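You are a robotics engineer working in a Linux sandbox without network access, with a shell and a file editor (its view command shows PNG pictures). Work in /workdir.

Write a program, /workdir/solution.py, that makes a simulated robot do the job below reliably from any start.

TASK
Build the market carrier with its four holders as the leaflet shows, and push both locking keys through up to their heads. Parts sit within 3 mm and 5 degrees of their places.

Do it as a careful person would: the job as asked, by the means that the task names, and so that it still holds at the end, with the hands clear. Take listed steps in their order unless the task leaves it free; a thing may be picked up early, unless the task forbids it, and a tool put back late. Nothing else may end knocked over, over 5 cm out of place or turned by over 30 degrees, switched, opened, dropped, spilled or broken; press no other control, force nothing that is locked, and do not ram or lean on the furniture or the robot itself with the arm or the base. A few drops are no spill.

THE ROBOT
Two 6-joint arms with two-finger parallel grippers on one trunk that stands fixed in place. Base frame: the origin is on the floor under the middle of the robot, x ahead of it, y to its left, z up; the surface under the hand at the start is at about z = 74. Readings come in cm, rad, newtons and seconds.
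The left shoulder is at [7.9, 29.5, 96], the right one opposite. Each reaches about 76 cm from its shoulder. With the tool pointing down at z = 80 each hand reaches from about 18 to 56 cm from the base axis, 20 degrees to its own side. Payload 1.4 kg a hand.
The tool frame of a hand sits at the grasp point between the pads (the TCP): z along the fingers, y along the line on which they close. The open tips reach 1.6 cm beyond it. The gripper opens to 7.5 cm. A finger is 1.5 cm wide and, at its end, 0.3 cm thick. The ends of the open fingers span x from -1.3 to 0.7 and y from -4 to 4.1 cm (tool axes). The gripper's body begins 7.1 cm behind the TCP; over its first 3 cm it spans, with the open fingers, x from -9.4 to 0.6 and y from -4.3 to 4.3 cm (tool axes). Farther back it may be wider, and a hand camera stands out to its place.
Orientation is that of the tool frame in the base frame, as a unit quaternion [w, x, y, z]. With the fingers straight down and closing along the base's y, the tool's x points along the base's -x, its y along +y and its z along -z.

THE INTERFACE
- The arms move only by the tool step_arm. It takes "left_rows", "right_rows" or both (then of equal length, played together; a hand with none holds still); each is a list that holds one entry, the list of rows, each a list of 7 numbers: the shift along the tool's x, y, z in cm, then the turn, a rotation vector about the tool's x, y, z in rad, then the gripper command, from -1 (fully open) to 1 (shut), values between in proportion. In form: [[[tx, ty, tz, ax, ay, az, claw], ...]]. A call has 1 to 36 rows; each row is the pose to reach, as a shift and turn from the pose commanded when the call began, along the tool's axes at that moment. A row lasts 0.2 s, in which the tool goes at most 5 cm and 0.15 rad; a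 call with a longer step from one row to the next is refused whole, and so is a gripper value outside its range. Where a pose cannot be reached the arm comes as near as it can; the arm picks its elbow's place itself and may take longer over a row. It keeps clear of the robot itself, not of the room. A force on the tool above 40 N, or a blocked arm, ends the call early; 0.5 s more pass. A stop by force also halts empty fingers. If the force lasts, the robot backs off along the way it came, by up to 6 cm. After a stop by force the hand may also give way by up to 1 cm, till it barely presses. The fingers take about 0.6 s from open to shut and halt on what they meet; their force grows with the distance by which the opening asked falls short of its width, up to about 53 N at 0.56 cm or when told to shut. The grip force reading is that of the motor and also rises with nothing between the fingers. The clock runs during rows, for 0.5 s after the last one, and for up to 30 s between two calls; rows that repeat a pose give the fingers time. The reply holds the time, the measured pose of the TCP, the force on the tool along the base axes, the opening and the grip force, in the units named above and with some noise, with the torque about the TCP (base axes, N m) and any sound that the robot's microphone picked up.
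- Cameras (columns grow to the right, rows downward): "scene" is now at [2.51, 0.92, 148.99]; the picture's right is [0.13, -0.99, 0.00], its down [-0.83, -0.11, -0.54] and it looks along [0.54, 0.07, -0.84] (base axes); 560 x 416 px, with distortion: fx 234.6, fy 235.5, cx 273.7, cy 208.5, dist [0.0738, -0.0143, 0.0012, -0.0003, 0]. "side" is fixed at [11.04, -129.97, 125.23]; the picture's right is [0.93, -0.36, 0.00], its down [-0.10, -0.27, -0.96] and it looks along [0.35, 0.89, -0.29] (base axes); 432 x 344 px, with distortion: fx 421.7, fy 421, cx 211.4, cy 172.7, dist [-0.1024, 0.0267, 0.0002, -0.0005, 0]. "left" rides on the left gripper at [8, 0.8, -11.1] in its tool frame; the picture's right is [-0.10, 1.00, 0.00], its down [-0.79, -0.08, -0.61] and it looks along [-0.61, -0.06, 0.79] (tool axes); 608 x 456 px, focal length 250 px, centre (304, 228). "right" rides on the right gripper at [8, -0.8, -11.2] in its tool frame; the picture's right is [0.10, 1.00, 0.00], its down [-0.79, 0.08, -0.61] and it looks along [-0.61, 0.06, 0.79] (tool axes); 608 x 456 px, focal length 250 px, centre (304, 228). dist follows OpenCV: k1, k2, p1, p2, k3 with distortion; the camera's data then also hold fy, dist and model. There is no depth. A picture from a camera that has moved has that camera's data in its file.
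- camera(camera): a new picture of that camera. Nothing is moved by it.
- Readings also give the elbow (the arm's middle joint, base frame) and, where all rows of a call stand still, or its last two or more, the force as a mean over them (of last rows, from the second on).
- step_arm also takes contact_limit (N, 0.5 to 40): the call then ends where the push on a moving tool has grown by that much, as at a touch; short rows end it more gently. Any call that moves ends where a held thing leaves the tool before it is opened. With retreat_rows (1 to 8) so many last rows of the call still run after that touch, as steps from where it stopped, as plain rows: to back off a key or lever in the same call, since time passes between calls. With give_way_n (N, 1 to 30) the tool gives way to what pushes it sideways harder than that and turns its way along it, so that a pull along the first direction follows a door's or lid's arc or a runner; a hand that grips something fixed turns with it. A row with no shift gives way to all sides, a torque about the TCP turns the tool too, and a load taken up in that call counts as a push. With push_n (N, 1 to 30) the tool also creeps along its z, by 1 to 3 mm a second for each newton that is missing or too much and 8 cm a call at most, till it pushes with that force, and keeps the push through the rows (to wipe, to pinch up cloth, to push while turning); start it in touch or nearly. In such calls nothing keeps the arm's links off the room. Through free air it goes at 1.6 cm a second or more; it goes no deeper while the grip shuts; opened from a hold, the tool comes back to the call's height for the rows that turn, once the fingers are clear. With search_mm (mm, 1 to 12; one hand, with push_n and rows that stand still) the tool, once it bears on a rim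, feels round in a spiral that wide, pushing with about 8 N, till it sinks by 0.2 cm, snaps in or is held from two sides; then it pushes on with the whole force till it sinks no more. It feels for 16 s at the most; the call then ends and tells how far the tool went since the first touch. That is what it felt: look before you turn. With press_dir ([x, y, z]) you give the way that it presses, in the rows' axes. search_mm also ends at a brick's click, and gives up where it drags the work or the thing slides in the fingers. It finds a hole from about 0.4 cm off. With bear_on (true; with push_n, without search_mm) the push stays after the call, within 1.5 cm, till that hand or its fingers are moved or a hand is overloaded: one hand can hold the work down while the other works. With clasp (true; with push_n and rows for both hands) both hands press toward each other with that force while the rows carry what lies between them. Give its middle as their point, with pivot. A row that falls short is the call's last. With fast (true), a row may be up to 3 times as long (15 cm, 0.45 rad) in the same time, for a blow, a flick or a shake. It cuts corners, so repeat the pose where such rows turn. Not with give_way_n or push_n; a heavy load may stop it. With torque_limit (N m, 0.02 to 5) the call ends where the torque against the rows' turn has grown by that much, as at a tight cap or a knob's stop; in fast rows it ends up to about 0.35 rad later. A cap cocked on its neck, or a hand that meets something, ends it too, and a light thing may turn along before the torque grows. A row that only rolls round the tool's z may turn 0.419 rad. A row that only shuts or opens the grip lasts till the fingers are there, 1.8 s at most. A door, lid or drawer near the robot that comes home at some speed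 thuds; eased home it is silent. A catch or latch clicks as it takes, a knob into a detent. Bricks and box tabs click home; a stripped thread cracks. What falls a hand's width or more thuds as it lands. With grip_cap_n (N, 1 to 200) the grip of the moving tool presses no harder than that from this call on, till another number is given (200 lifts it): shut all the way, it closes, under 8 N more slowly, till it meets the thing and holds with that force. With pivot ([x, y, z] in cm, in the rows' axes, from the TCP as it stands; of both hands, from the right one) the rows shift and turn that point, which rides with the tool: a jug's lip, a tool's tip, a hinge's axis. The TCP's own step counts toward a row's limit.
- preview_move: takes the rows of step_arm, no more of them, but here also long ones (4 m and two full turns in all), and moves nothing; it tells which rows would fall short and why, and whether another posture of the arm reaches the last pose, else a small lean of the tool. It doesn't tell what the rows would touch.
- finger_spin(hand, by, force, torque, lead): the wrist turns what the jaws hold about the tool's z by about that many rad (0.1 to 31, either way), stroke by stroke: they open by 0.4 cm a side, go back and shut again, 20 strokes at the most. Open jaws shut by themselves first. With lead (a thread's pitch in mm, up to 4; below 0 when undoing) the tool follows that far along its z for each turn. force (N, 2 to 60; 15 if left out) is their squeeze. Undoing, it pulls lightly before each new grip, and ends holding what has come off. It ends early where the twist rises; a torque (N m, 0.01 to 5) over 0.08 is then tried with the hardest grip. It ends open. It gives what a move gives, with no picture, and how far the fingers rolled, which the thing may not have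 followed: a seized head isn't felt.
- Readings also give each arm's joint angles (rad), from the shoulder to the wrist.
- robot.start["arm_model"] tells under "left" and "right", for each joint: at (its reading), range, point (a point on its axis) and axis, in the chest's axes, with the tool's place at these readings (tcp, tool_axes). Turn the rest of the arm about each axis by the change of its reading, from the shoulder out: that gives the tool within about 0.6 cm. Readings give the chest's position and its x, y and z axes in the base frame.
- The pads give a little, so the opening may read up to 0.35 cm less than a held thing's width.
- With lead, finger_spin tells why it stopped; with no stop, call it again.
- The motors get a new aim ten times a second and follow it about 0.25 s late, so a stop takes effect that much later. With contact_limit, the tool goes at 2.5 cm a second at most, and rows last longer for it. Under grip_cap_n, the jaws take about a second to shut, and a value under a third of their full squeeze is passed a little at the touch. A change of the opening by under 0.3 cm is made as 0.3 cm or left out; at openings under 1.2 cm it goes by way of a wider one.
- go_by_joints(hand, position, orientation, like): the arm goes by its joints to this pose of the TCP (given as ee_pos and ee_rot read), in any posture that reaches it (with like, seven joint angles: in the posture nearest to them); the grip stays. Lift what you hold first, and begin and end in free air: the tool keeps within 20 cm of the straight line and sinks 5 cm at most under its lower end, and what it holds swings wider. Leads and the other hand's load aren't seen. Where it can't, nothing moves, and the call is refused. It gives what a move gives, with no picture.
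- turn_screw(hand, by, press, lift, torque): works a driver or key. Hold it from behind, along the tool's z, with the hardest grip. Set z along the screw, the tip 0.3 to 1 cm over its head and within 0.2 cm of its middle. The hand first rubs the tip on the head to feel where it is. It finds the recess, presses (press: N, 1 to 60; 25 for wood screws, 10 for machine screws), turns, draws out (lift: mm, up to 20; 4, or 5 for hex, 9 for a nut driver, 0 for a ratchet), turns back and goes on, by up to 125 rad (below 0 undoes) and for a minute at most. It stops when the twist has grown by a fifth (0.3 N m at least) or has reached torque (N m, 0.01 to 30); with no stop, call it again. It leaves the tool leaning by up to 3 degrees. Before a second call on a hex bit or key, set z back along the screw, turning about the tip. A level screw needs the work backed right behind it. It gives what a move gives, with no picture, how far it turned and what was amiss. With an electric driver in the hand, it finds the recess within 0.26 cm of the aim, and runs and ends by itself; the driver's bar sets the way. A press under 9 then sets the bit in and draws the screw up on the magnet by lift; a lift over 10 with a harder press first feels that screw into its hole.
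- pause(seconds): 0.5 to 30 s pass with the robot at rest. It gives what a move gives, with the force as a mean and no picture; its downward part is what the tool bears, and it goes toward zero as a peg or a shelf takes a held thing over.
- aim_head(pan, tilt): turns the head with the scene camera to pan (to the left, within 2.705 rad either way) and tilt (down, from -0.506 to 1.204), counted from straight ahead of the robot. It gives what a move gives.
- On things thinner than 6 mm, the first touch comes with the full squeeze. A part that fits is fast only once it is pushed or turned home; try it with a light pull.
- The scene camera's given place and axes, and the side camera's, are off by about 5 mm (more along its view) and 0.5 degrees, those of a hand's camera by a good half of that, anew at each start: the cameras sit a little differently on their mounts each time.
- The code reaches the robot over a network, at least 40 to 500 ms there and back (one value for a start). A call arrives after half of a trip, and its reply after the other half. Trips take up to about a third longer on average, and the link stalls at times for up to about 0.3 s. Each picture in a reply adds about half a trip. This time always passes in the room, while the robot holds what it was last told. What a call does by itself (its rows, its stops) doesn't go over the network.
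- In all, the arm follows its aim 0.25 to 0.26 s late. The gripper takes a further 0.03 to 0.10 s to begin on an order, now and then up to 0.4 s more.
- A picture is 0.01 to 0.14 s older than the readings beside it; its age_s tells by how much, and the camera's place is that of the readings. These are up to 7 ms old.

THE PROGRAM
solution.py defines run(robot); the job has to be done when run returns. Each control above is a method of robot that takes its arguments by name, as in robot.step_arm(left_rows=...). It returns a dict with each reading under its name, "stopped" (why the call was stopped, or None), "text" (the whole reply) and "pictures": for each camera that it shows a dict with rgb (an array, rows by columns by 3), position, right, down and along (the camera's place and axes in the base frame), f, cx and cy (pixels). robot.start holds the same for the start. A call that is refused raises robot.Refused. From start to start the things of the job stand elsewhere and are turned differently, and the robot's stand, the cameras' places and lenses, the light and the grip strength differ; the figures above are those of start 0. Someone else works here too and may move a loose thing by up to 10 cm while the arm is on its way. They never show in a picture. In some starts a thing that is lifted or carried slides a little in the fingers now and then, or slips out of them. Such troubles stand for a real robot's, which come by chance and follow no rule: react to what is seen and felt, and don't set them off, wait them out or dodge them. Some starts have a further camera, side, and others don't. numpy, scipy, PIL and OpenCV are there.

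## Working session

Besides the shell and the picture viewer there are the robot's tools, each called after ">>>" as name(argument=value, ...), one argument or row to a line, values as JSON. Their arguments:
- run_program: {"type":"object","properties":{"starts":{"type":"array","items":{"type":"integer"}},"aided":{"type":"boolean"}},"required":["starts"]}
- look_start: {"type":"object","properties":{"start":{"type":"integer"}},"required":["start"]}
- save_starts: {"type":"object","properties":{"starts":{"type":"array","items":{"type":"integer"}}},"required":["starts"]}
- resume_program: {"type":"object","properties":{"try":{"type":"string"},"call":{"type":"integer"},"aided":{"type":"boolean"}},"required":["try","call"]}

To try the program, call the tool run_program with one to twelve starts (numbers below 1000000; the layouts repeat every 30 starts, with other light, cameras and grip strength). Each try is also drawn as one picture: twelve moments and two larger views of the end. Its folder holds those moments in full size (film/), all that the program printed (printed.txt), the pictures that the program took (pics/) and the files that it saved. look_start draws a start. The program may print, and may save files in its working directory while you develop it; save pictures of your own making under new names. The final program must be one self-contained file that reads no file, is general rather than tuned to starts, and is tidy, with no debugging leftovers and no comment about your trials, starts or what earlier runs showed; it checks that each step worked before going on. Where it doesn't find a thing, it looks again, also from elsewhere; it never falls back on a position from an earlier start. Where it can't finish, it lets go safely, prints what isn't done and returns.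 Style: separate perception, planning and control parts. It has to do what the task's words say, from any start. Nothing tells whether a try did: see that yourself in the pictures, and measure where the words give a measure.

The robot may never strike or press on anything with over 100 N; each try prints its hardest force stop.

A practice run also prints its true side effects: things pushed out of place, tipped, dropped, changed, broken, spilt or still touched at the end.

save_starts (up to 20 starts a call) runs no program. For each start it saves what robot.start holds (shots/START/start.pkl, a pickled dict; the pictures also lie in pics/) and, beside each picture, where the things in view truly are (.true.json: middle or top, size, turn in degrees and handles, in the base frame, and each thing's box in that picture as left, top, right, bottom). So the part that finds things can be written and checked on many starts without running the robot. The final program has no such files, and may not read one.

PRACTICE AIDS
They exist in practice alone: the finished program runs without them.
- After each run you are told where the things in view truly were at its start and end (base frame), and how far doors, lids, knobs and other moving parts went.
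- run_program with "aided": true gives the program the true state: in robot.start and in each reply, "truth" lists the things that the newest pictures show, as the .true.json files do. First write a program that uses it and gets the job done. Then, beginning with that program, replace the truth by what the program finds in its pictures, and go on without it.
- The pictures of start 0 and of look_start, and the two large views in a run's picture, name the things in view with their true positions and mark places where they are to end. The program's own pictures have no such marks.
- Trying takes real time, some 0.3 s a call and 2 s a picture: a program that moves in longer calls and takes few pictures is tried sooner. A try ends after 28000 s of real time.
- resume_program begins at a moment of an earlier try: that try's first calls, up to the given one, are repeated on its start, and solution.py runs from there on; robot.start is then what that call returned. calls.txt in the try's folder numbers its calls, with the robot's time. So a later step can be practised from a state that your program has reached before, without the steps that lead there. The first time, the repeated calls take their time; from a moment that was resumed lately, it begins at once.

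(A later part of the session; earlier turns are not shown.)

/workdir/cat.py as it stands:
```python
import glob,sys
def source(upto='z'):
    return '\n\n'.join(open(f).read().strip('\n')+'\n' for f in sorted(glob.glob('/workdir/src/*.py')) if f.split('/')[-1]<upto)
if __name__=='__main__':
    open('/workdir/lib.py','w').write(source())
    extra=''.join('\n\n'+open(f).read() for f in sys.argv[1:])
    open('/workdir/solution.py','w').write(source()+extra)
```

```bash
cd /workdir && cat src/g3_job.py
```

```text
# ======================================================================================
# The job: the whole carrier
# ======================================================================================

LAST_PARTS = UPRIGHT, BAR, KEY


class Builder(Fitter):
    """Works through the leaflet. Destination is where the floor is yet to be slid to."""

    destination, rack_shoved = None, False

    def loose(self, shape=None):
        """The parts that are still to be fitted."""
        fitted = [seat.thing for seat in self.seats]
        return [t for t in self.scene.known(shape) if t not in fitted and t.shape not in (FLOOR, RACK)]

    def on_table(self):
        return [t for t in self.loose() if t.parent is None]

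    def giving(self, thing, seat, T):
        return {hand: self.planner.giving(hand, thing, seat, T) for hand in SIDE}

    def put_by(self, plan):
        """Carry out a plan for putting a thing down elsewhere. Returns whether there was one."""
        if plan and not self.skim(plan[0]):
            self.pick(plan[0])
            self.set_down(*plan)
        return plan is not None

    def site(self):
        """The floor's pose for the work, and the boxes that are to be kept free for it and the carrier."""
        floor = self.scene.pose(self.floor) if self.destination is None else self.destination
        return floor, self.planner.track(self.floor, floor) + moved_boxes(floor, CARRIER_BULK)

    def aside(self, thing, harmless=lambda: True, reserved=()):
        """A plan for putting a thing out of the carrier's way, ready for its seat; or None."""
        floor, kept = self.site()
        seat = next(seat for seat in self.seats if seat.shape is thing.shape and seat.thing is None)
        with self.planner.supposing(without=self.loose()):
            give = {hand: np.minimum(costs, 6) for hand, costs in self.giving(thing, seat, floor @ seat.place).items()}
        return self.planner.by_way_of_table(thing, give, [*kept, *reserved], harmless)

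    def vacate_spot(self, thing):
        """Move a smaller part off a spot where this one could be put aside. Returns whether that could be done."""
        planner, smaller = self.planner, [t for t in self.on_table() if t.shape.radius < thing.shape.radius]
        with planner.supposing(self.site()[1], smaller):
            spots = planner.spots(thing, thing.shape.stable[:1])
        groups = dict.fromkeys(tuple(planner.touched_by(moved_boxes(T, thing.shape.boxes), smaller, 1.6)) for T in spots)
        for group in sorted(filter(None, groups), key=len)[:8]:
            with planner.supposing(without=group):
                plan = self.aside(thing)
            if plan and any(self.put_by(self.aside(t, reserved=moved_boxes(plan[1], thing.shape.boxes))) for t in group):
                return True
        return False

    def blockers(self, place, works, wanted):
        """A few things near the place whose absence lets works() come true, none of them needless."""
        def works_without(things):
            with self.planner.supposing(without=things):
                return works()

        things = sorted((t for t in self.on_table() if t not in wanted),
                        key=lambda t: np.linalg.norm((self.scene.pose(t)[:3, 3] - place)[:2]) - t.shape.high[2])[:7]
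        if not works_without(things):
            return []
        for thing in things[::-1]:
            rest = [t for t in things if t is not thing]
            things = rest if works_without(rest) else things
        return things

    def make_room(self, place, works, wanted=()):
        """Move one of the things that keep works() from being true. Returns whether that could be done."""
        things = self.blockers(place, works, wanted)

        def harmless():
            with self.planner.supposing(without=things):
                return works()

        return (any(self.put_by(self.aside(thing, harmless)) for thing in things)
                or (len(wanted) < 2 and any(self.free(thing, wanted) for thing in things)))

    def free(self, thing, others=()):
        """Move one of the things that keep the hands from this one, or else shove it. Returns whether that could be done."""
        if self.planner.can_take(thing):
            return False
        if self.make_room(self.scene.pose(thing)[:3, 3], lambda: self.planner.can_take(thing), [thing, *others]):
            return True
        return thing.parent is None and any(self.shove_for(thing, moved) for moved in (thing, *self.bases_near(thing)))

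    def bases_near(self, thing):
        """The floor, and the rack unless it has been shoved before, where they are right beside the thing."""
        return [base for base in (self.floor, self.stock.rack)[:2 - self.rack_shoved]
                if self.planner.touched_by(moved_boxes(base.local, base.shape.boxes), [thing], 1.5)]

    def shove_for(self, thing, moved):
        """Shove a thing, or a base beside it a little, so that it is easier to take. Returns whether that could be done."""
        planner = self.planner
        shoves = [shove for hand in SIDE for shove in planner.shoves(hand, moved)
                  if moved is thing or np.linalg.norm(shove[1]) < (3 if moved.shape is RACK else 5)]
        with planner.supposing(self.site()[1] if self.destination is not None or thing.shape in LAST_PARTS else (), self.loose()):
            after = np.array([np.mean([planner.hindrance(thing, moved, end) for end in ends]) for _, _, ends in shoves])
            worthwhile = after < max(planner.hindrance(thing, moved, moved.local) - 0.2, 5)
        if worthwhile.any():
            costs = np.where(worthwhile, 2 * after, np.inf) + [hold.cost for hold, _, _ in shoves]
            self.shove(*shoves[costs.argmin()][:2])
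            self.rack_shoved |= moved.shape is RACK
        return worthwhile.any()

    def clear_up(self, but=None):
        """One step toward having no fallen part, but one of this shape, lie on another. Returns whether nothing more can be done."""
        for thing in self.on_table():
            others = [t for t in self.scene.known() if t not in (thing, self.stock.rack)]
            if (thing.shape is not but and not thing.shape.is_resting(thing.local)
                    and any(self.planner.touched_by(moved_boxes(self.scene.pose(t), t.shape.boxes), [thing], 0.6) for t in others)
                    and self.put_by(self.aside(thing))):
                return False
        return True

    def draw_in(self):
        """One step toward having the floor within reach. Returns whether nothing more can be done for that."""
        for goal in self.planner.workplaces(self.floor):
            self.destination = goal
            in_way = self.planner.touched_by(self.planner.track(self.floor, goal), self.on_table(), 1.5)
            if not in_way:
                self.slide_floor(goal)
                break
            thing = max(in_way, key=lambda t: t.shape.radius)
            if self.put_by(self.aside(thing)) or self.free(thing) or self.vacate_spot(thing):
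                return False
        self.destination = None
        return True

    def set_out(self):
        """One step toward having the last parts where the carrier won't hem them in. Returns whether they are."""
        with self.planner.supposing(moved_boxes(self.scene.pose(self.floor), CARRIER_BULK), self.loose()):
            hemmed = [t for t in self.on_table() if t.shape in LAST_PARTS and not self.planner.can_take(t, askew=False)]
        return not any(self.put_by(self.aside(thing)) or (thing.local[2, 2] < 0.9 and self.free(thing)) for thing in hemmed)

    def fill(self, seat):
        """One step toward having the seat filled. Returns whether it is."""
        if seat.thing is not None and seat.thing.missed > 1:
            seat.thing, seat.short = None, 0.0
            raise Trouble(f"a {NAMES[seat.shape]} has left its seat")
        uppermost = all(s.thing is None or s.shape is seat.shape for s in self.seats[self.seats.index(seat):])
        if seat.thing is not None and uppermost and seat.shape not in SWAY and self.astray(seat):
            seat.thing = None
            raise Trouble(f"a {NAMES[seat.shape]} stands askew")
        if seat.thing is not None:
            if seat.short > HOME_SLACK / 2:
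                self.squeeze_home(seat)
            return seat.short < HOME_SLACK
        if self.clear_up(seat.shape):
            self.fetch(seat)
        return False

    def fit(self, seat, hold, *passing):
        """Take a part and fit it, with the other hand if a pose and a hold for passing it on are given."""
        if self.skim(hold):
            return
        self.pick(hold)
        if passing:
            self.pass_on(hold, *passing)
        self.insert(self.hold, seat)

    def bring(self, seat, things, give):
        """Fit one of these parts by one of the given grasps, or do something that makes that possible. Returns whether it did."""
        planner, goal = self.planner, self.seat_pose(seat) @ seat.last
        holds = [hold for thing in things for hold in [planner.direct(thing, goal, give)] if hold]
        if holds:
            self.fit(seat, min(holds, key=lambda hold: hold.cost))
        if holds or any(self.put_by(planner.by_way_of_table(thing, give)) for thing in things):
            return True
        for plan in filter(None, (planner.by_way_of_air(thing, goal, give) for thing in things)):
            self.fit(seat, *plan)
            return True
        onward = {hand: grasps(seat.shape).costs + 5 * (give[hand].min() < give[OTHER[hand]].min()) for hand in SIDE}
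        return any(map(self.free, things)) or any(
            self.put_by(planner.righting(thing) or planner.by_way_of_table(thing, onward)) or self.vacate_spot(thing) for thing in things)

    def fetch(self, seat):
        """One step toward having a part in the seat, if possible one that sits askew in the carrier or lies on something."""
        def rank(thing):
            return 0 if thing.parent is self.floor else 1 if thing.parent is None and not thing.shape.is_resting(thing.local) else 2

        def in_reach():
            return min(costs.min() for costs in self.giving(things[0], seat, T).values()) < np.inf

        T, things = self.seat_pose(seat), sorted(self.loose(seat.shape), key=rank)
        if not in_reach():
            if not self.make_room(T[:3, 3], in_reach):
                raise Trouble(f"the {things[0].name}'s seat is out of reach")
            return
        groups = [list(group) for _, group in itertools.groupby(things, rank)]
        if not any(self.bring(seat, group, self.giving(group[0], seat, T)) for group in groups):
            raise Trouble(f"no way to take the {things[0].name}")

    def fill_all(self, seats):
        """One step on the first of these seats that isn't filled, or on the last if its part is in hand. Returns whether all are."""
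        if self.hold is not None:
            self.insert(self.hold, seats[-1])
        return all(self.fill(seat) for seat in seats)

    def still_holds(self, hold):
        """Whether the thing is in the fingers at all, however it has turned there. The card is too thin to be felt."""
        as_planned, gap = self.fingers_hold(hold), self.arms[hold.hand].gap
        if gap > 0.3:
            hold.width = hold.width if as_planned else gap + 0.1
        return gap > 0.3 or (as_planned and hold.thing not in self.look(hold.hand).misses)

    def recover(self):
        """After a mishap: free the hands, but for the card, which can't stand, and find what is not where it was."""
        hold = self.hold
        if hold is not None and self.still_holds(hold):
            self.park(OTHER[hold.hand])
            if hold.thing.shape is not CARD:
                self.set_down(hold, self.planner.resting_place(hold))
        elif hold is not None:
            self.hold, arm = None, self.arms[hold.hand]
            self.scene.put(hold.thing, None, self.planner.landing(hold.thing), lying(3, 1))
            if self.planner.space(hold.hand, arm.gap).gaps(arm.model.solve(shift(z=LIFT) @ arm.tool()))[0] > 0.5:
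                arm.glide(shift(z=LIFT) @ arm.tool())
            self.find_again(hold.thing)
        self.park_both()
        self.look("scene")
        self.find_again(*(thing for thing in (self.floor, self.stock.rack, *self.loose()) if thing.missed))
        self.search_table()

    def persist(self, step, *arguments):
        """Repeat a step till it tells that it is done, recovering from each mishap."""
        mishaps, trouble, self.excused = 0, None, []
        for _ in range(25):
            try:
                if trouble:
                    self.recover()
                trouble = None
                if step(*arguments):
                    return
            except Trouble as error:
                print("Mishap:", error)
                for hand, arm in self.arms.items():
                    self.planner.shunned[hand].append(arm.tool())
                mishaps, trouble = mishaps + 1, error
                if mishaps > 8:
                    raise
        raise Trouble("the work makes no headway")

    def misplaced(self):
        """Look the carrier over. Returns the seats whose parts are not in place."""
        self.expect_sway()
        top = apply(self.scene.pose(self.floor), (0, 0, 15))
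        for hand, side in SIDE.items():
            self.park_both()
            for way in ((-0.8, 0.3 * side, 0.7), (-0.1, 0.5 * side, 1)):
                self.look_from(hand, top, way, 28)
        return [seat for seat in self.seats if self.astray(seat) or seat.thing.missed]

    def straighten(self, seat):
        """Take hold of the bar or the card, and set it upright."""
        thing, here = seat.thing, self.scene.pose(seat.thing)
        costs = {hand: (self.planner.rate(hand, thing, [here], TAKING_PLAY) + grasps(seat.shape).costs)[None] for hand in SIDE}
        hold = self.planner.hold(thing, costs, [])
        if hold is None:
            raise Trouble(f"no way to take hold of the {thing.name}")
        self.grip(hold)
        arm, goal = self.arms[hold.hand], hold.tool(self.planned_pose(seat))
        try:
            arm.glide(goal, step=0.2)
            arm.settle(goal, goal[:3, 3])
            arm.relax()
        finally:
            self.draw_off(hold, hold.gap)

    def finish(self):
        """One step toward having every part in place. Returns whether nothing more can be done for that."""
        wrong = self.misplaced()
        if not self.fill_all(self.seats):
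            return False
        for seat in wrong:
            if seat.shape in (BAR, KEY, CARD) and seat.touch_ups < 3:
                seat.touch_ups += 1
                if seat.shape is KEY:
                    self.check(seat, [])
                    self.fill(seat)
                else:
                    self.straighten(seat)
                return False
        for seat in wrong:
            print(f"Not in place: a {NAMES[seat.shape]}")
        return True

    def build(self):
        self.survey()
        self.search_table()
        self.seats = leaflet_seats(np.sign(self.scene.pose(self.floor)[0, 1]))
        self.persist(self.clear_up)
        self.persist(self.draw_in)
        for count, seat in enumerate(self.seats):
            if seat.shape is not self.seats[count - 1].shape:
                self.persist(self.set_out)
            self.persist(self.fill_all, self.seats[:count + 1])
        self.persist(self.finish)

    def stand_clear(self):
        """Put down what is held, and take both hands away."""
        with contextlib.suppress(Trouble):
            if self.hold is not None and self.still_holds(self.hold):
                self.set_down(self.hold, self.planner.resting_place(self.hold))
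        with contextlib.suppress(Trouble):
            self.park_both()


def run(robot):
    builder = Builder(robot)
    try:
        builder.build()
    except Trouble as trouble:
        left = [NAMES[seat.shape] for seat in builder.seats if seat.thing is None or seat.short > HOME_SLACK]
        print(f"Not finished: {trouble}. Still to be fitted: {', '.join(left) if builder.seats else 'all parts'}.")
    builder.stand_clear()
```

>>> look_start(
  start=108,
)

```text
t: 0.0
left_ee_pos: [31.31, 24.27, 102.51]
left_ee_rot: [0.0, 0.003, 1.0, 0.004]
left_contact_force: [0.2, 0.2, -0.4]
left_moment: [0.02, -0.01, 0.0]
left_finger_gap: 7.51
left_grip_force: 0.1
left_joint angles: [0.197, 0.131, 0.0, 1.504, 1.506, 1.58, 0.192]
left_elbow: [11.4, 28.91, 122.2]
right_ee_pos: [28.53, -42.19, 95.74]
right_ee_rot: [-0.002, 0.002, 1.0, 0.008]
right_contact_force: [-0.9, 0.4, 0.1]
right_moment: [0.0, -0.01, -0.01]
right_finger_gap: 7.51
right_grip_force: 0.0
right_joint angles: [-0.433, 0.103, 0.0, 1.808, 1.241, 1.559, -0.429]
right_elbow: [10.31, -31.99, 122.28]
chest position: [-0.0, 0.01, 95.99]
chest axes: [[1.0, 0.0, 0.0], [0.0, 1.0, 0.0], [0.0, 0.0, 1.0]]
head pan, tilt: [0.253, 1.114]
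pictures: runs/040_start108/pics/000_scene.png, runs/040_start108/pics/000_right.png, runs/040_start108/pics/000_left.png, runs/040_start108/pics/000_side.png
```

```bash
cd /workdir && cat off.py | head -80; cat mc.py; ls runs/039_start108 runs/039_start108/pics | head -30; cat src/g1_handling.py
```

```text
# offline: a Builder from a snapshot
import sys,glob,pickle,importlib,cat
open('/workdir/lib.py','w').write(cat.source())
from lib import *
import lib
np.set_printoptions(suppress=True,linewidth=200,precision=2)
class R:
    class Refused(Exception): pass
    def __init__(s): s.start=pickle.load(open('/workdir/shots/2/start.pkl','rb'))
def load(run,n):
    d=pickle.load(open((glob.glob('/workdir/runs/%s/s%04d.pkl'%(run,n))+glob.glob('/workdir/runs/%s*/s%04d.pkl'%(run,n)))[0],'rb'))
    x=Builder(R()); sc=x.scene; th=lambda i:i if i is None or i in SIDE else sc.things[i]
    for h,a in x.arms.items():
        v=dict(d['arms'][h]); vars(a.friction).update(v.pop('fr')); vars(a).update(v); sc.arms[h].nominal_seat,sc.arms[h].errors=d['models'][h]
    sc.head,sc.covariance,sc.postures=d['head'],d['cov'],x.rig.postures()
    for t,(p,l) in zip(sc.things,d['things']): t.parent,t.local=th(p),l
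    x.stock.table,x.stock.leaflet=d['table'],d['leaflet']; sc.furniture=[(LEAFLET,d['leaflet'],.3)]
    x.planner.room=surroundings(d['table'])+moved_boxes(d['leaflet'],LEAFLET.boxes); x.planner.unexplored=[]
    x.seats=leaflet_seats(np.sign(sc.pose(x.floor)[0,1]))
    for s,(t,short) in zip(x.seats,d['seats']): s.thing,s.short=th(t),short
    return x
def listing(x):
    for t in x.scene.known(): print(t.name,x.scene.pose(t)[:3,3].round(1),getattr(t.parent,'name',t.parent))
import json,os
def pics_of(run):
    d=glob.glob('/workdir/runs/%s*'%run)[0]; L=pickle.load(open(d+'/log.pkl','rb'))
    ns=[int(l.split()[0]) for l in open(d+'/calls.txt') if l.split()[-1]=='camera']
    fs=[f for f in sorted(glob.glob(d+'/pics/*.png'),key=lambda f:int(os.path.basename(f).split('_')[0])) if not os.path.basename(f).startswith('000')]
    for n,f in zip(ns,fs):
        cam=f[:-4].split('_')[-1]; j=f[:-4]+'.json'
        if os.path.exists(j): data=json.load(open(j)); pics_of.last[cam]=data
        else: data=pics_of.last[cam]
        post={h:[(l[3],l[4],l[6]) for l in L if l[1]==h and l[0]<=n][-1] for h in SIDE}
        yield n,(lambda cam=cam,data=data,f=f,post=post:Picture(cam,dict(data,rgb=cv2.imread(f)[:,:,::-1]),post))
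pics_of.last={}
def fresh(run,snapn):
    x=load(run,snapn); sc=x.scene
    for t in sc.things: t.local=t.parent=None
    for m in sc.arms.values(): m.errors[:]=0
    sc.head[:]=0; sc.covariance=np.diag(sc.SPREAD**2); sc.furniture=[]; x.stock.table=None
    return x
def overlay(sc,pic,s=1):
    im=cv2.resize(pic.rgb[:,:,::-1],None,fx=s,fy=s,interpolation=cv2.INTER_CUBIC); im=np.uint8(255*(im/255)**.75); scr=sc.screens(pic)
    for t in sc.known():
        for u in sc.sight(pic,t,scr).traced(EYE)[0]: cv2.circle(im,tuple(np.int32(((u+.5)*s-.5)*16)),14,(0,255,0) if t in pic.fits else (255,0,255),-1,cv2.LINE_AA,4)
    return im
def pics2(run,x,lo=0,hi=10**9):
    """pictures with postures from their own json (and the log, where there is one)"""
    d=glob.glob('/workdir/runs/%s*'%run)[0]; L=pickle.load(open(d+'/log.pkl','rb')) if os.path.exists(d+'/log.pkl') else []
    ns=[int(l.split()[0]) for l in open(d+'/calls.txt') if l.split()[-1]=='camera']
    fs=[f for f in sorted(glob.glob(d+'/pics/*.png'),key=lambda f:int(os.path.basename(f).split('_')[0])) if not os.path.basename(f).startswith('000')]
    last={c:json.load(open(d+'/pics/000_%s.json'%c)) for c in('scene','left','right')}; out=[]
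    for n,f in zip(ns,fs):
        cam=f[:-4].split('_')[-1]; j=f[:-4]+'.json'
        if os.path.exists(j): last[cam]=json.load(open(j))
        if not lo<=n<=hi: continue
        post={h:([(PARKED,np.zeros(6),0)]+[(l[3],l[4],l[6]) for l in L if l[1]==h and l[0]<=n])[-1] for h in SIDE}
        p=Picture(cam,dict(last[cam],rgb=cv2.imread(f)[:,:,::-1].copy()),post); p.n=n
        if cam in SIDE: post[cam]=(joint_angles(SIDE[cam],p.given@inverse(x.scene.arms[cam].nominal_seat)),*post[cam][1:])
        out.append(p)
    return out
# offline: drop the next part at random, and walk the plans till it is in its seat
from off import *
import time,re
seed=int(sys.argv[1]); rng=np.random.default_rng(seed); kinds=sys.argv[3:]
def case():
    while True:
        f=rng.choice(sorted(glob.glob('runs/03[346]*/s*.pkl'))); x=load(f.split('/')[1],int(f[-8:-4]))
        seat=next((s for s in x.seats if s.thing is None),None)
        if seat is None or x.scene.pose(x.floor)[0,3]>50 or seat.shape is CARD or (kinds and NAMES[seat.shape].split()[-1] not in kinds): continue
        th=x.loose(seat.shape); th=th[rng.integers(len(th))]; sh=th.shape
        if not sh.is_resting(x.scene.pose(th)) and th.parent is None: continue
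        a,b=x.scene.pose(th)[:2,3],x.seat_pose(seat)[:2,3]; O=Obstacles(x.planner.boxes([th])[1:])
        for _ in range(200):
            p=a+(b-a)*rng.uniform(0,.7)+rng.normal(size=2)*5; R=sh.rests[rng.integers(len(sh.rests))]@sh.twins[rng.integers(len(sh.twins))]
            if apply(R,sh.middle)[2]>1.45*min(apply(r,sh.middle)[2] for r in sh.rests) and sh is not BLOCK: continue
            T=turn(2,rng.uniform(0,7),(*p,TABLE_TOP))@shift(*-apply(R,sh.middle)*(1,1,0))@R
            if O.gaps(T[None],sh.spheres)[0]>-.1 and x.planner.over_table(apply(T,sh.middle)):
                th.parent,th.local=None,T; return x,seat,th,f[5:-4]
def walk(x,seat,th):
    out=[]
    def reach(h):
        q=x.scene.arms[h.hand].solve(h.coming@x.gripping(h)); sp=x.planner.space(h.hand,h.gap,other_q=PARKED)
        if sp.gaps(q)[0]<-.5: x.planner.shunned[h.hand].append(x.scene.arms[h.hand].tool(q)); raise Trouble('path')
    def sd(h,s): out.append('set%s%s%.0f^%.0f'%('' if h.thing is th else '-'+h.thing.name[-3:],h.hand[0],h.cost,s[2,2]+.01)); h.thing.parent,h.thing.local=None,s; x.hold=None
    def ins(h,s): out.append('in%s%.0f'%(h.hand[0],h.cost)); s.thing=h.thing; h.thing.parent,h.thing.local=x.floor,s.place; x.hold=None
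    def shove(h,way):
        reach(h); out.append('shove%s'%way[:2].round()); T=h.thing.local; n=int(np.linalg.norm(way))
        h.thing.local=shoved(h.thing.shape,T,apply(h.tool(T),PAD_MIDDLE)+unit(way),unit(way),n,rng.uniform(.5,1.2))[-1]
    def pick(h,lift=0): reach(h); x.hold=h
    def pas(h,T,second): out.append('pass'); x.hold=second
    x.pick,x.set_down,x.insert,x.shove=pick,sd,ins,shove; x.pass_on=pas; x.lower=sd; x.squeeze_home=lambda s:None
    fails=0
    for _ in range(14):
        try:
            x.fill(next(s for s in x.seats if s.thing is None))
            if th.parent is x.floor: return True,out
        except Trouble as e:
            out.append('!'+str(e)[:12]); fails+=1
            if fails>2: break
    return False,out
if __name__=='__main__':
  for k in range(int(sys.argv[2])):
    rng=np.random.default_rng(seed+k); x,seat,th,name=case(); t0=time.time(); T=th.local
    for h in SIDE: x.arms[h].q=PARKED
    x.scene.postures=x.rig.postures()
    ok,out=walk(x,seat,th)
    print('ok  ' if ok else 'FAIL',seed+k,th.name.split()[-1],apply(T,th.shape.middle)[:2].round(),'z',T[:3,2].round(1),'fl',x.floor.local[:2,3].round(),' '.join(out),'%.0fs'%(time.time()-t0),flush=True)
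runs/039_start108:
calls.txt
film
film.png
pics
printed.txt
solution.py

runs/039_start108/pics:
000_left.json
000_left.png
000_right.json
000_right.png
000_scene.json
000_scene.png
000_side.json
000_side.png
007_scene.json
007_scene.png
009_left.json
009_left.png
012_left.json
012_left.png
014_left.json
014_left.png
017_left.json
017_left.png
019_left.json
019_left.png
022_left.json
# ======================================================================================
# The job: taking parts and setting them down
# ======================================================================================

IN_HAND = np.array([0.15, 0.03, 0.15, 0.02, 0.03, 0.02])
STAND_OFF = 12.0


class Handler(Explorer):
    """Handles one thing at a time; hold tells how, for as long as it is in a hand."""

    hold = None

    def tool_for(self, thing, T):
        return T @ inverse(thing.local)

    def fingers_hold(self, hold):
        """Whether the fingers are as far apart as the thing is wide; if not at once, then when they have come to rest."""
        def as_wide():
            return abs(self.arms[hold.hand].gap - hold.width + 0.13) < 0.45

        if not as_wide():
            self.rig.note(self.rig.robot.pause(seconds=1.5))
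        return as_wide()

    def watch(self, hold, *others):
        """Look at a held thing, which may have slid in the fingers; with these other cameras too.

        Losing sight of it is a mishap only once, so that it can still be put down.
        """
        thing = hold.thing
        for spreads in (SLIP, 25 * SLIP):
            if not self.fingers_hold(hold):
                raise Trouble(f"the {thing.name} has left the fingers")
            self.scene.loosen(thing, spreads, self.scene.pads(hold.hand))
            pictures = [self.look(camera) for camera in (hold.hand, *others)]
            if hold.unseen or any(thing in p.fits for p in pictures) or not any(thing in p.misses for p in pictures):
                return pictures
        hold.unseen = True
        raise Trouble(f"the {thing.name} can't be seen in the fingers")

    def gripping(self, hold):
        """The tool's pose for a hold. A part that leans in the rack is set upright, so that it doesn't jam in its slot."""
        T = self.scene.pose(hold.thing)
        return hold.tool(turn(2, np.arctan2(T[1, 0], T[0, 0]), T[:3, 3]) if hold.thing.parent is self.stock.rack else T)

    def come_up(self, hold, short):
        """Take the open hand to where it comes at the thing from, or till so short of that."""
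        arm = self.arms[hold.hand]
        arm.opening = hold.gap
        self.go(hold.hand, arm.model.solve(hold.coming @ self.gripping(hold)), short)

    def close_in(self, hold):
        arm = self.arms[hold.hand]
        for away, rounds in ((hold.coming, 3), (EYE, 2)):
            target = away @ self.gripping(hold)
            arm.glide(target)
            arm.settle(target, apply(target, PAD_MIDDLE), 0.16, rounds=rounds, plumb=0.8)

    def hold_to_plan(self, thing, T, *pictures):
        """Break off if the pictures show things elsewhere, or this one otherwise than at T."""
        if self.heed(*pictures) or separation(T, self.scene.pose(thing))[1] > 1:
            raise Trouble("a thing was not where it had been")

    def reach(self, hold):
        """Bring the open hand round the thing by sight."""
        thing, hand, planned = hold.thing, hold.hand, self.scene.pose(hold.thing)
        self.park_both()
        self.hold_to_plan(thing, planned, self.look("scene"))
        for short in (STAND_OFF, 0.0):
            self.come_up(hold, short)
            if thing.parent is None:
                self.scene.loosen(thing, lying(0.2, 0.2 / thing.shape.radius))
            pictures = self.look(hand), self.look("scene")
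            self.hold_to_plan(thing, planned, *pictures)
            if thing in pictures[0].misses and (thing.missed or not short):
                self.find_again(thing)
                raise Trouble(f"the {thing.name} was not where it had been")
        self.close_in(hold)

    def draw_off(self, hold, gap, way=None):
        """Open the fingers and take them clear of the thing."""
        arm = self.arms[hold.hand]
        arm.set_opening(gap)
        arm.glide((hold.coming if way is None else way) @ arm.tool())

    def grip(self, hold):
        self.reach(hold)
        self.arms[hold.hand].set_opening(0)
        if not self.fingers_hold(hold):
            self.draw_off(hold, hold.gap)
            self.scene.loosen(hold.thing, lying(0.5, 0.5 / hold.thing.shape.radius))
            raise Trouble(f"the fingers missed the {hold.thing.name}")

    def pick(self, hold, lift=LIFT):
        thing, arm, base = hold.thing, self.arms[hold.hand], hold.thing.parent
        self.grip(hold)
        self.scene.put(thing, hold.hand, arm.tool() @ inverse(hold.grasp), IN_HAND, self.scene.pads(hold.hand))
        self.hold = hold
        if thing.shape is KEY and base is self.floor:
            arm.glide(self.tool_for(thing, self.scene.pose(thing) @ shift(-3)), step=0.3)
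        start = arm.tool()
        arm.glide(shift(z=lift) @ start)
        if base is not None and arm.tool()[2, 3] < start[2, 3] + lift - 0.7:
            arm.glide(start, step=0.3)
            self.let_go(hold, base, self.scene.pose(thing), IN_RACK)
            raise Trouble(f"the {thing.name} jams in the {base.name}")
        self.watch(hold)

    def carry(self, hold, target):
        """Bring the held thing to the pose that target() gives. Returns False where it had to look for something instead."""
        for short in (STAND_OFF, 0.0):
            self.go(hold.hand, self.arms[hold.hand].model.solve(self.tool_for(hold.thing, target())), short)
            if self.heed(*self.watch(hold, "scene")):
                self.park(OTHER[hold.hand])
                return False
        return True

    def pass_on(self, first, T, second):
        """Bring the held thing to the pose T, and let the other hand take it over."""
        thing, arm = first.thing, self.arms[second.hand]
        if not self.carry(first, lambda: T):
            raise Trouble("a thing was not where it had been")
        for short in (STAND_OFF, 0.0):
            self.come_up(second, short)
            self.watch(first, second.hand)
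        self.close_in(second)
        arm.set_opening(0)
        gap = opening(first.width, 2 * TAKING_PLAY)
        way = self.planner.retreat(first.hand, thing, self.scene.pose(thing), inverse(thing.local), gap, 0.0, arm.q)
        if way is None or not self.fingers_hold(second):
            self.draw_off(second, second.gap)
            raise Trouble(f"the {thing.name} could not be passed on")
        self.scene.put(thing, second.hand, arm.tool() @ inverse(second.grasp), 2 * IN_HAND, self.scene.pads(second.hand))
        self.hold = second
        self.draw_off(first, gap, way)
        self.watch(second, first.hand)
        self.park(first.hand)

    def let_go(self, hold, parent, T, spreads):
        """Leave the held thing, which stays at about T."""
        thing, gap = hold.thing, opening(hold.width, LEAVING_PLAY)
        way = self.planner.retreat(hold.hand, thing, self.scene.pose(thing), inverse(thing.local), gap)
        self.arms[hold.hand].relax()
        self.scene.put(thing, parent, T, spreads, T)
        self.hold = None
        self.draw_off(hold, gap, way)

    def set_down(self, hold, spot):
        if not self.carry(hold, lambda: shift(z=LIFT) @ spot):
            raise Trouble("a thing was not where it had been")
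        self.lower(hold, spot)

    def skim(self, hold):
        """The grip through the window is weak, so a far holder is first taken nearer just over the table. Returns whether it was."""
        needed = hold.width == WINDOW_PINCH and self.gripping(hold)[0, 3] > 58
        spot = self.planner.nearer(hold) if needed else None
        if spot is not None:
            self.pick(hold, 0.5)
            self.lower(hold, spot)
        return spot is not None

    def lower(self, hold, spot):
        """Take the held thing straight to a spot on the table, and leave it there."""
        thing, arm = hold.thing, self.arms[hold.hand]
        above = self.tool_for(thing, shift(z=0.5) @ spot)
        arm.glide(above)
        arm.settle(above, spot[:3, 3], 0.1, thing.shape.radius, 3)
        arm.glide(shift(z=-0.7) @ above, step=0.3)
        self.let_go(hold, None, spot, np.full(6, 0.02) + lying(0.2, 0.03))
        if thing in self.look(hold.hand).misses:
            self.find_again(thing)

    def push(self, hold, way):
        """Shift the hand, and the thing with it over the table."""
        arm = self.arms[hold.hand]
        tools = lines([arm.tool(), way @ arm.tool()], 0.4)
        friction = 0.5 * hold.thing.shape.weight
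        arm.bear(tools, tools[:, :3, 3], np.outer(np.minimum(np.arange(len(tools)), friction), unit(way[:3, 3])))

    def shove(self, hold, way):
        """Shove a thing along the way with the shut fingers, and see where it has got to."""
        arm = self.arms[hold.hand]
        self.reach(hold)
        self.push(hold, shift(*way))
        arm.glide(*(away @ shift(*-0.5 * unit(way)) @ arm.tool() for away in (EYE, hold.coming)), step=0.3)
        self.find_again(hold.thing)

    def slide_floor(self, goal):
        """Pinch the floor between a socket and its edge, and draw it over the table."""
        floor, here = self.floor, self.scene.pose(self.floor)
        costs = {hand: self.planner.rate(hand, floor, blend(here, goal, np.linspace(0, 1, 4)), TAKING_PLAY)[None] for hand in SIDE}
        hold = self.planner.hold(floor, costs, [goal])
        if hold is None:
            raise Trouble("no way to draw the carrier floor nearer")
        self.grip(hold)
        arm = self.arms[hold.hand]
        start = arm.tool()
        try:
            self.push(hold, goal @ inverse(here))
        finally:
            arm.relax()
            self.scene.put(floor, None, FLOOR.at_rest(arm.tool() @ inverse(start) @ self.scene.pose(floor)), lying(0.3, 0.03))
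            self.draw_off(hold, hold.gap)
        if floor not in self.look(hold.hand).fits:
            self.find_again(floor)
```

View /workdir/runs/040_start108/pics/000_side.png

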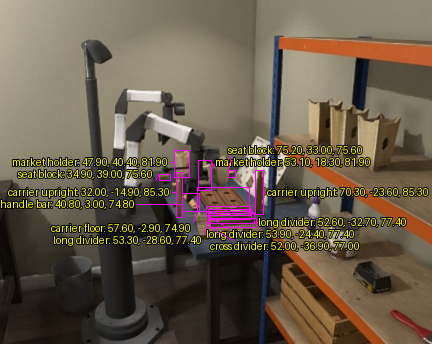

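```bash
cd /workdir && cp solution.py bak/solution_039.py && python3 cat.py dev.py && cat src/b_arm.py | head -150
```

```text
# ======================================================================================
# The arm's model
# ======================================================================================

SIDE = {"left": 1, "right": -1}
OTHER = {"left": "right", "right": "left"}
Q_LOW = np.array([-2.583, -1.536, 0.40, -1.536, 0.035, -2.059])
Q_HIGH = np.array([3.019, 2.059, 3.054, 1.536, 3.107, 2.059])
FULL_GAP = 7.5


def link_poses(side, q):
    """Nominal poses of upper arm, forearm, wrist and tool for joint angles (..., 6)."""
    q = np.asarray(q, float)
    upper = turn(2, -side * q[..., 0], (6, 30 * side, 96)) @ turn(1, q[..., 1], (2, 0, 0))
    fore = upper @ turn(1, q[..., 2], (0, 0, 26.4))
    wrist = fore @ turn(1, q[..., 3], (-6, 0, 24.5))
    tool = (wrist @ turn(0, -side * (q[..., 4] - np.pi / 2), (0, 0, 7.4))
            @ turn(2, -side * q[..., 5]) @ shift(4.4, 0, 16.65))
    return upper, fore, wrist, tool


def joint_angles(side, T):
    """Nominal joint angles for tool poses (..., 4, 4); NaN where out of reach."""
    w = apply(T, (-4.4, 0, -16.65)) - (6, 30 * side, 96)
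    azimuth = np.arctan2(w[..., 1], w[..., 0])
    local = turn(2, -azimuth) @ T
    pitch = (np.arctan2(local[..., 0, 2], local[..., 2, 2]) + 0.5) % (2 * np.pi) - 0.5
    swing = np.arcsin(np.clip(-local[..., 1, 2], -1, 1))
    out = np.hypot(w[..., 0], w[..., 1]) - 2 - 7.4 * np.sin(pitch)
    up = w[..., 2] - 7.4 * np.cos(pitch)
    a, b, crank = 26.4, np.hypot(24.5, 6), np.arctan2(6, 24.5)
    cosine = (out ** 2 + up ** 2 - a * a - b * b) / (2 * a * b)
    bend = np.arccos(np.where(np.abs(cosine) <= 1.03, np.clip(cosine, -1, 1), np.nan))
    shoulder = np.arctan2(out, up) - np.arctan2(b * np.sin(bend), a + b * np.cos(bend))
    rest = turn(0, -swing) @ turn(1, -pitch) @ local
    roll = np.arctan2(rest[..., 1, 0], rest[..., 0, 0])
    return np.stack([-side * azimuth, shoulder, bend + crank, pitch - shoulder - bend - crank,
                     np.pi / 2 - side * swing, -side * roll], -1)


def limit_margin(q):
    """How far the joints are from their nearest end; negative where out of reach."""
    return np.nan_to_num(np.minimum(q - Q_LOW, Q_HIGH - q).min(-1), nan=-1.0)


LEVERS = np.array([55.0, 55.0, 45.0, 28.0, 22.0, 14.0])


def travel(a, b):
    """About how far (cm) the hand's outermost points go between two postures."""
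    return np.linalg.norm((np.asarray(b) - a) * LEVERS, axis=-1)


def gravity_torques(q):
    """Approximate torques (N m) that the arm's weight puts on its joints."""
    pitch = q[..., 1] + q[..., 2] + q[..., 3]
    swing = q[..., 4] - np.pi / 2
    wrist = (0.95 + 0.45 * np.cos(swing)) * np.sin(pitch)
    elbow = wrist + 4.6 * np.sin(q[..., 1] + q[..., 2] - 0.27)
    shoulder = elbow + 8.0 * np.sin(q[..., 1])
    zero = np.zeros_like(pitch)
    return np.stack([zero, shoulder, elbow, wrist, 0.45 * np.sin(swing) * np.cos(pitch), zero], -1)


def joint_twists(side, q):
    """The tool's nominal motion in the base frame (rows) for each joint (columns)."""
    upper, fore, wrist, tool = link_poses(side, q)
    foot, centre = np.broadcast_to(shift(6, 30 * side), upper.shape), wrist @ shift(z=7.4)
    points = np.stack([T[..., :3, 3] for T in (foot, upper, fore, wrist, centre, centre)], -1)
    axes = np.stack([-side * foot[..., :3, 2], *[upper[..., :3, 1]] * 3, -side * wrist[..., :3, 0], -side * tool[..., :3, 2]], -1)
    return np.concatenate([np.cross(points, axes, axis=-2), axes], -2)


class ArmModel:
    """Where an arm truly is for given motor angles.

    The errors are a shift and turn of the whole arm, the joints' zeros, their sag under load,
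    their play, the camera's seat on the hand, and a small rest that drifts with the posture.
    The first acts through the joints, by MOST_BEND at the most, and so fades near full stretch.
    Perception estimates them as the work goes on.
    """

    WHOLE, ZERO, SAG, PLAY, SEAT, DRIFT = (slice(i, i + 6) for i in range(0, 36, 6))
    MOST_BEND = 0.11
    SPREAD = np.r_[0.8, 0.7, 0.5, 0.012, 0.016, 0.018,
                   0.015, 0.015, 0.015, 0.035, 0.035, 0.06,
                   1e-6, 0.002, 0.002, 0.012, 0.015, 1e-6,
                   [0.001] * 6,
                   0.25, 0.25, 0.25, 0.004, 0.004, 0.004,
                   0.0014, 0.0012, 0.0014, 0.0016, 0.0016, 0.0018]

    def __init__(self, hand, camera_seat):
        self.side = SIDE[hand]
        self.nominal_seat = camera_seat
        self.to_base = adjoint(shift(6, 30 * self.side, 90))
        self.errors = np.zeros(36)
        self.errors[self.PLAY] = (-0.002, -0.001, 0, 0, 0, 0)

    def bend(self, q, drive, errors):
        """True less motor angles; drive is the side, -1 to 1, on which each joint's play is taken up."""
        twists = joint_twists(self.side, np.clip(np.nan_to_num(q), Q_LOW, Q_HIGH))
        motion = np.broadcast_arrays(errors[..., self.WHOLE] @ self.to_base.T, q)[0]
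        whole = np.linalg.solve(twists, motion[..., None])[..., 0]
        whole /= (1 + ((whole / self.MOST_BEND) ** 20).max(-1, keepdims=True)) ** 0.05
        whole[..., 0] += self.side * errors[..., 5]
        return (whole + errors[..., self.ZERO] + errors[..., self.DRIFT] + errors[..., self.PLAY] * drive
                + errors[..., self.SAG] * gravity_torques(q))

    def seat(self):
        """The camera's pose in the tool frame."""
        return self.nominal_seat @ from_vector(self.errors[self.SEAT])

    def links(self, q, drive=0.0):
        return link_poses(self.side, q + self.bend(q, drive, self.errors))

    def tool(self, q, drive=0.0):
        return self.links(q, drive)[3]

    def solve(self, T, drive=0.0):
        """Motor angles that put the tool truly at T."""
        true = joint_angles(self.side, T)
        q, near = true.copy(), limit_margin(true) > -0.25
        drive = np.broadcast_to(drive, q.shape)[near]
        for _ in range(4):
            q[near] = true[near] - self.bend(q[near], drive, self.errors)
        return q

    def twists(self, q):
        """The tool's motion in the base frame (rows) for each joint's (columns)."""
        return to_vector(self.tool(q + 1e-5 * np.eye(6)) @ inverse(self.tool(q))).T * 1e5

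    def sensitivity(self, q, drive):
        """The tool's motion in the base frame (rows) for each of the errors (columns)."""
        bends = self.bend(q, drive, self.errors + 1e-5 * np.eye(37, 36))
        return joint_twists(self.side, q + bends[36]) @ (bends[:36] - bends[36]).T * 1e5


PAD_MIDDLE = np.array([-0.25, 0.0, 0.8])

# A finger's outline: at each z of the tool, the x of its back edge and its thickness.
FINGER_OUTLINE = np.array([(1.42, -0.9, 0.36), (1.0, -1.1, 0.42), (0.5, -1.35, 0.5),
                           (-0.1, -1.7, 0.66), (-0.9, -2.2, 0.9), (-1.9, -2.8, 1.3),
                           (-3.1, -3.8, 1.8), (-4.5, -5.6, 2.3), (-6.1, -8.9, 2.6)])


def finger_spheres():
    """Spheres (x, y, z, radius) that fill the +y finger, with its pad at y = 0."""
    out = []
    for z, back, thick in FINGER_OUTLINE:
```

>>> run_program(
  starts=[108],
  aided=true,
)

```text
start 108: the program ran to its end; ended at 444 s after 250 calls; force stops 0; side effects: none; picture: runs/041_start108/film.png
truly, at the start (base frame, cm): carrier floor middle [57.6, -2.9, 74.9], turned -92.0 degrees; long divider middle [53.9, -24.4, 77.4], turned -9.0 degrees; long divider middle [53.3, -28.6, 77.4], turned -9.0 degrees; long divider middle [52.6, -32.7, 77.4], turned -9.0 degrees; cross divider middle [52.0, -36.9, 77.0], turned -9.0 degrees; carrier upright middle [32.0, -14.9, 85.3], turned -24.0 degrees; locking key middle [33.5, -3.8, 74.9], turned -24.0 degrees; carrier upright middle [70.3, -23.6, 85.3], turned 126.0 degrees; locking key middle [34.4, 31.7, 74.9], turned 31.0 degrees; handle bar middle [40.8, 3.0, 74.8], turned -87.0 degrees; stall card middle [38.3, -28.4, 77.9], turned -99.0 degrees; seat block middle [47.1, 30.0, 75.6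], turned -152.0 degrees; market holder middle [47.9, 40.4, 81.9], turned -68.0 degrees; seat block middle [34.9, 39.0, 75.6], turned -173.0 degrees; market holder middle [53.1, 18.3, 81.9], turned 4.0 degrees; seat block middle [75.2, 33.0, 75.6], turned -166.0 degrees
truly, at the end (base frame, cm): carrier floor middle [48.5, -2.3, 74.9], turned -95.0 degrees; long divider middle [53.9, -24.4, 77.4], turned -9.0 degrees; long divider middle [53.3, -28.6, 77.4], turned -9.0 degrees; long divider middle [52.6, -32.7, 77.4], turned -9.0 degrees; cross divider middle [52.0, -36.9, 77.0], turned -9.0 degrees; carrier upright middle [32.0, -14.9, 85.3], turned -24.0 degrees; locking key middle [33.2, 48.0, 74.9], turned 141.0 degrees; carrier upright middle [70.3, -23.6, 85.3], turned 126.0 degrees; locking key middle [34.4, 31.7, 74.9], turned 31.0 degrees; handle bar middle [45.2, -49.1, 74.8], turned 177.0 degrees; stall card middle [38.3, -28.4, 77.9], turned -99.0 degrees; seat block middle [43.0, -7.5, 76.4], turned -95.0 degrees; market holder middle [36.9, 21.5, 81.9], turned -126.0 degrees; seat block middle [53.9, 2.9, 76.4], turned 85.0 degrees; market holder middle [53.1, 18.3, 81.9], turned 4.0 degrees; seat block middle [75.2, 33.0, 75.6], turned -166.0 degrees
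Mishap: no way to take the seat block
Mishap: no way to take the seat block
Mishap: no way to take the seat block
Mishap: no way to take the seat block
Mishap: no way to take the seat block
Mishap: no way to take the seat block
Mishap: no way to take the seat block
Mishap: no way to take the seat block
Mishap: no way to take the seat block
Not finished: no way to take the seat block. Still to be fitted: seat block, long divider, long divider, long divider, cross divider, holder, holder, holder, holder, upright, upright, handle bar, locking key, locking key, stall card.
calls 250 t 433.6
```

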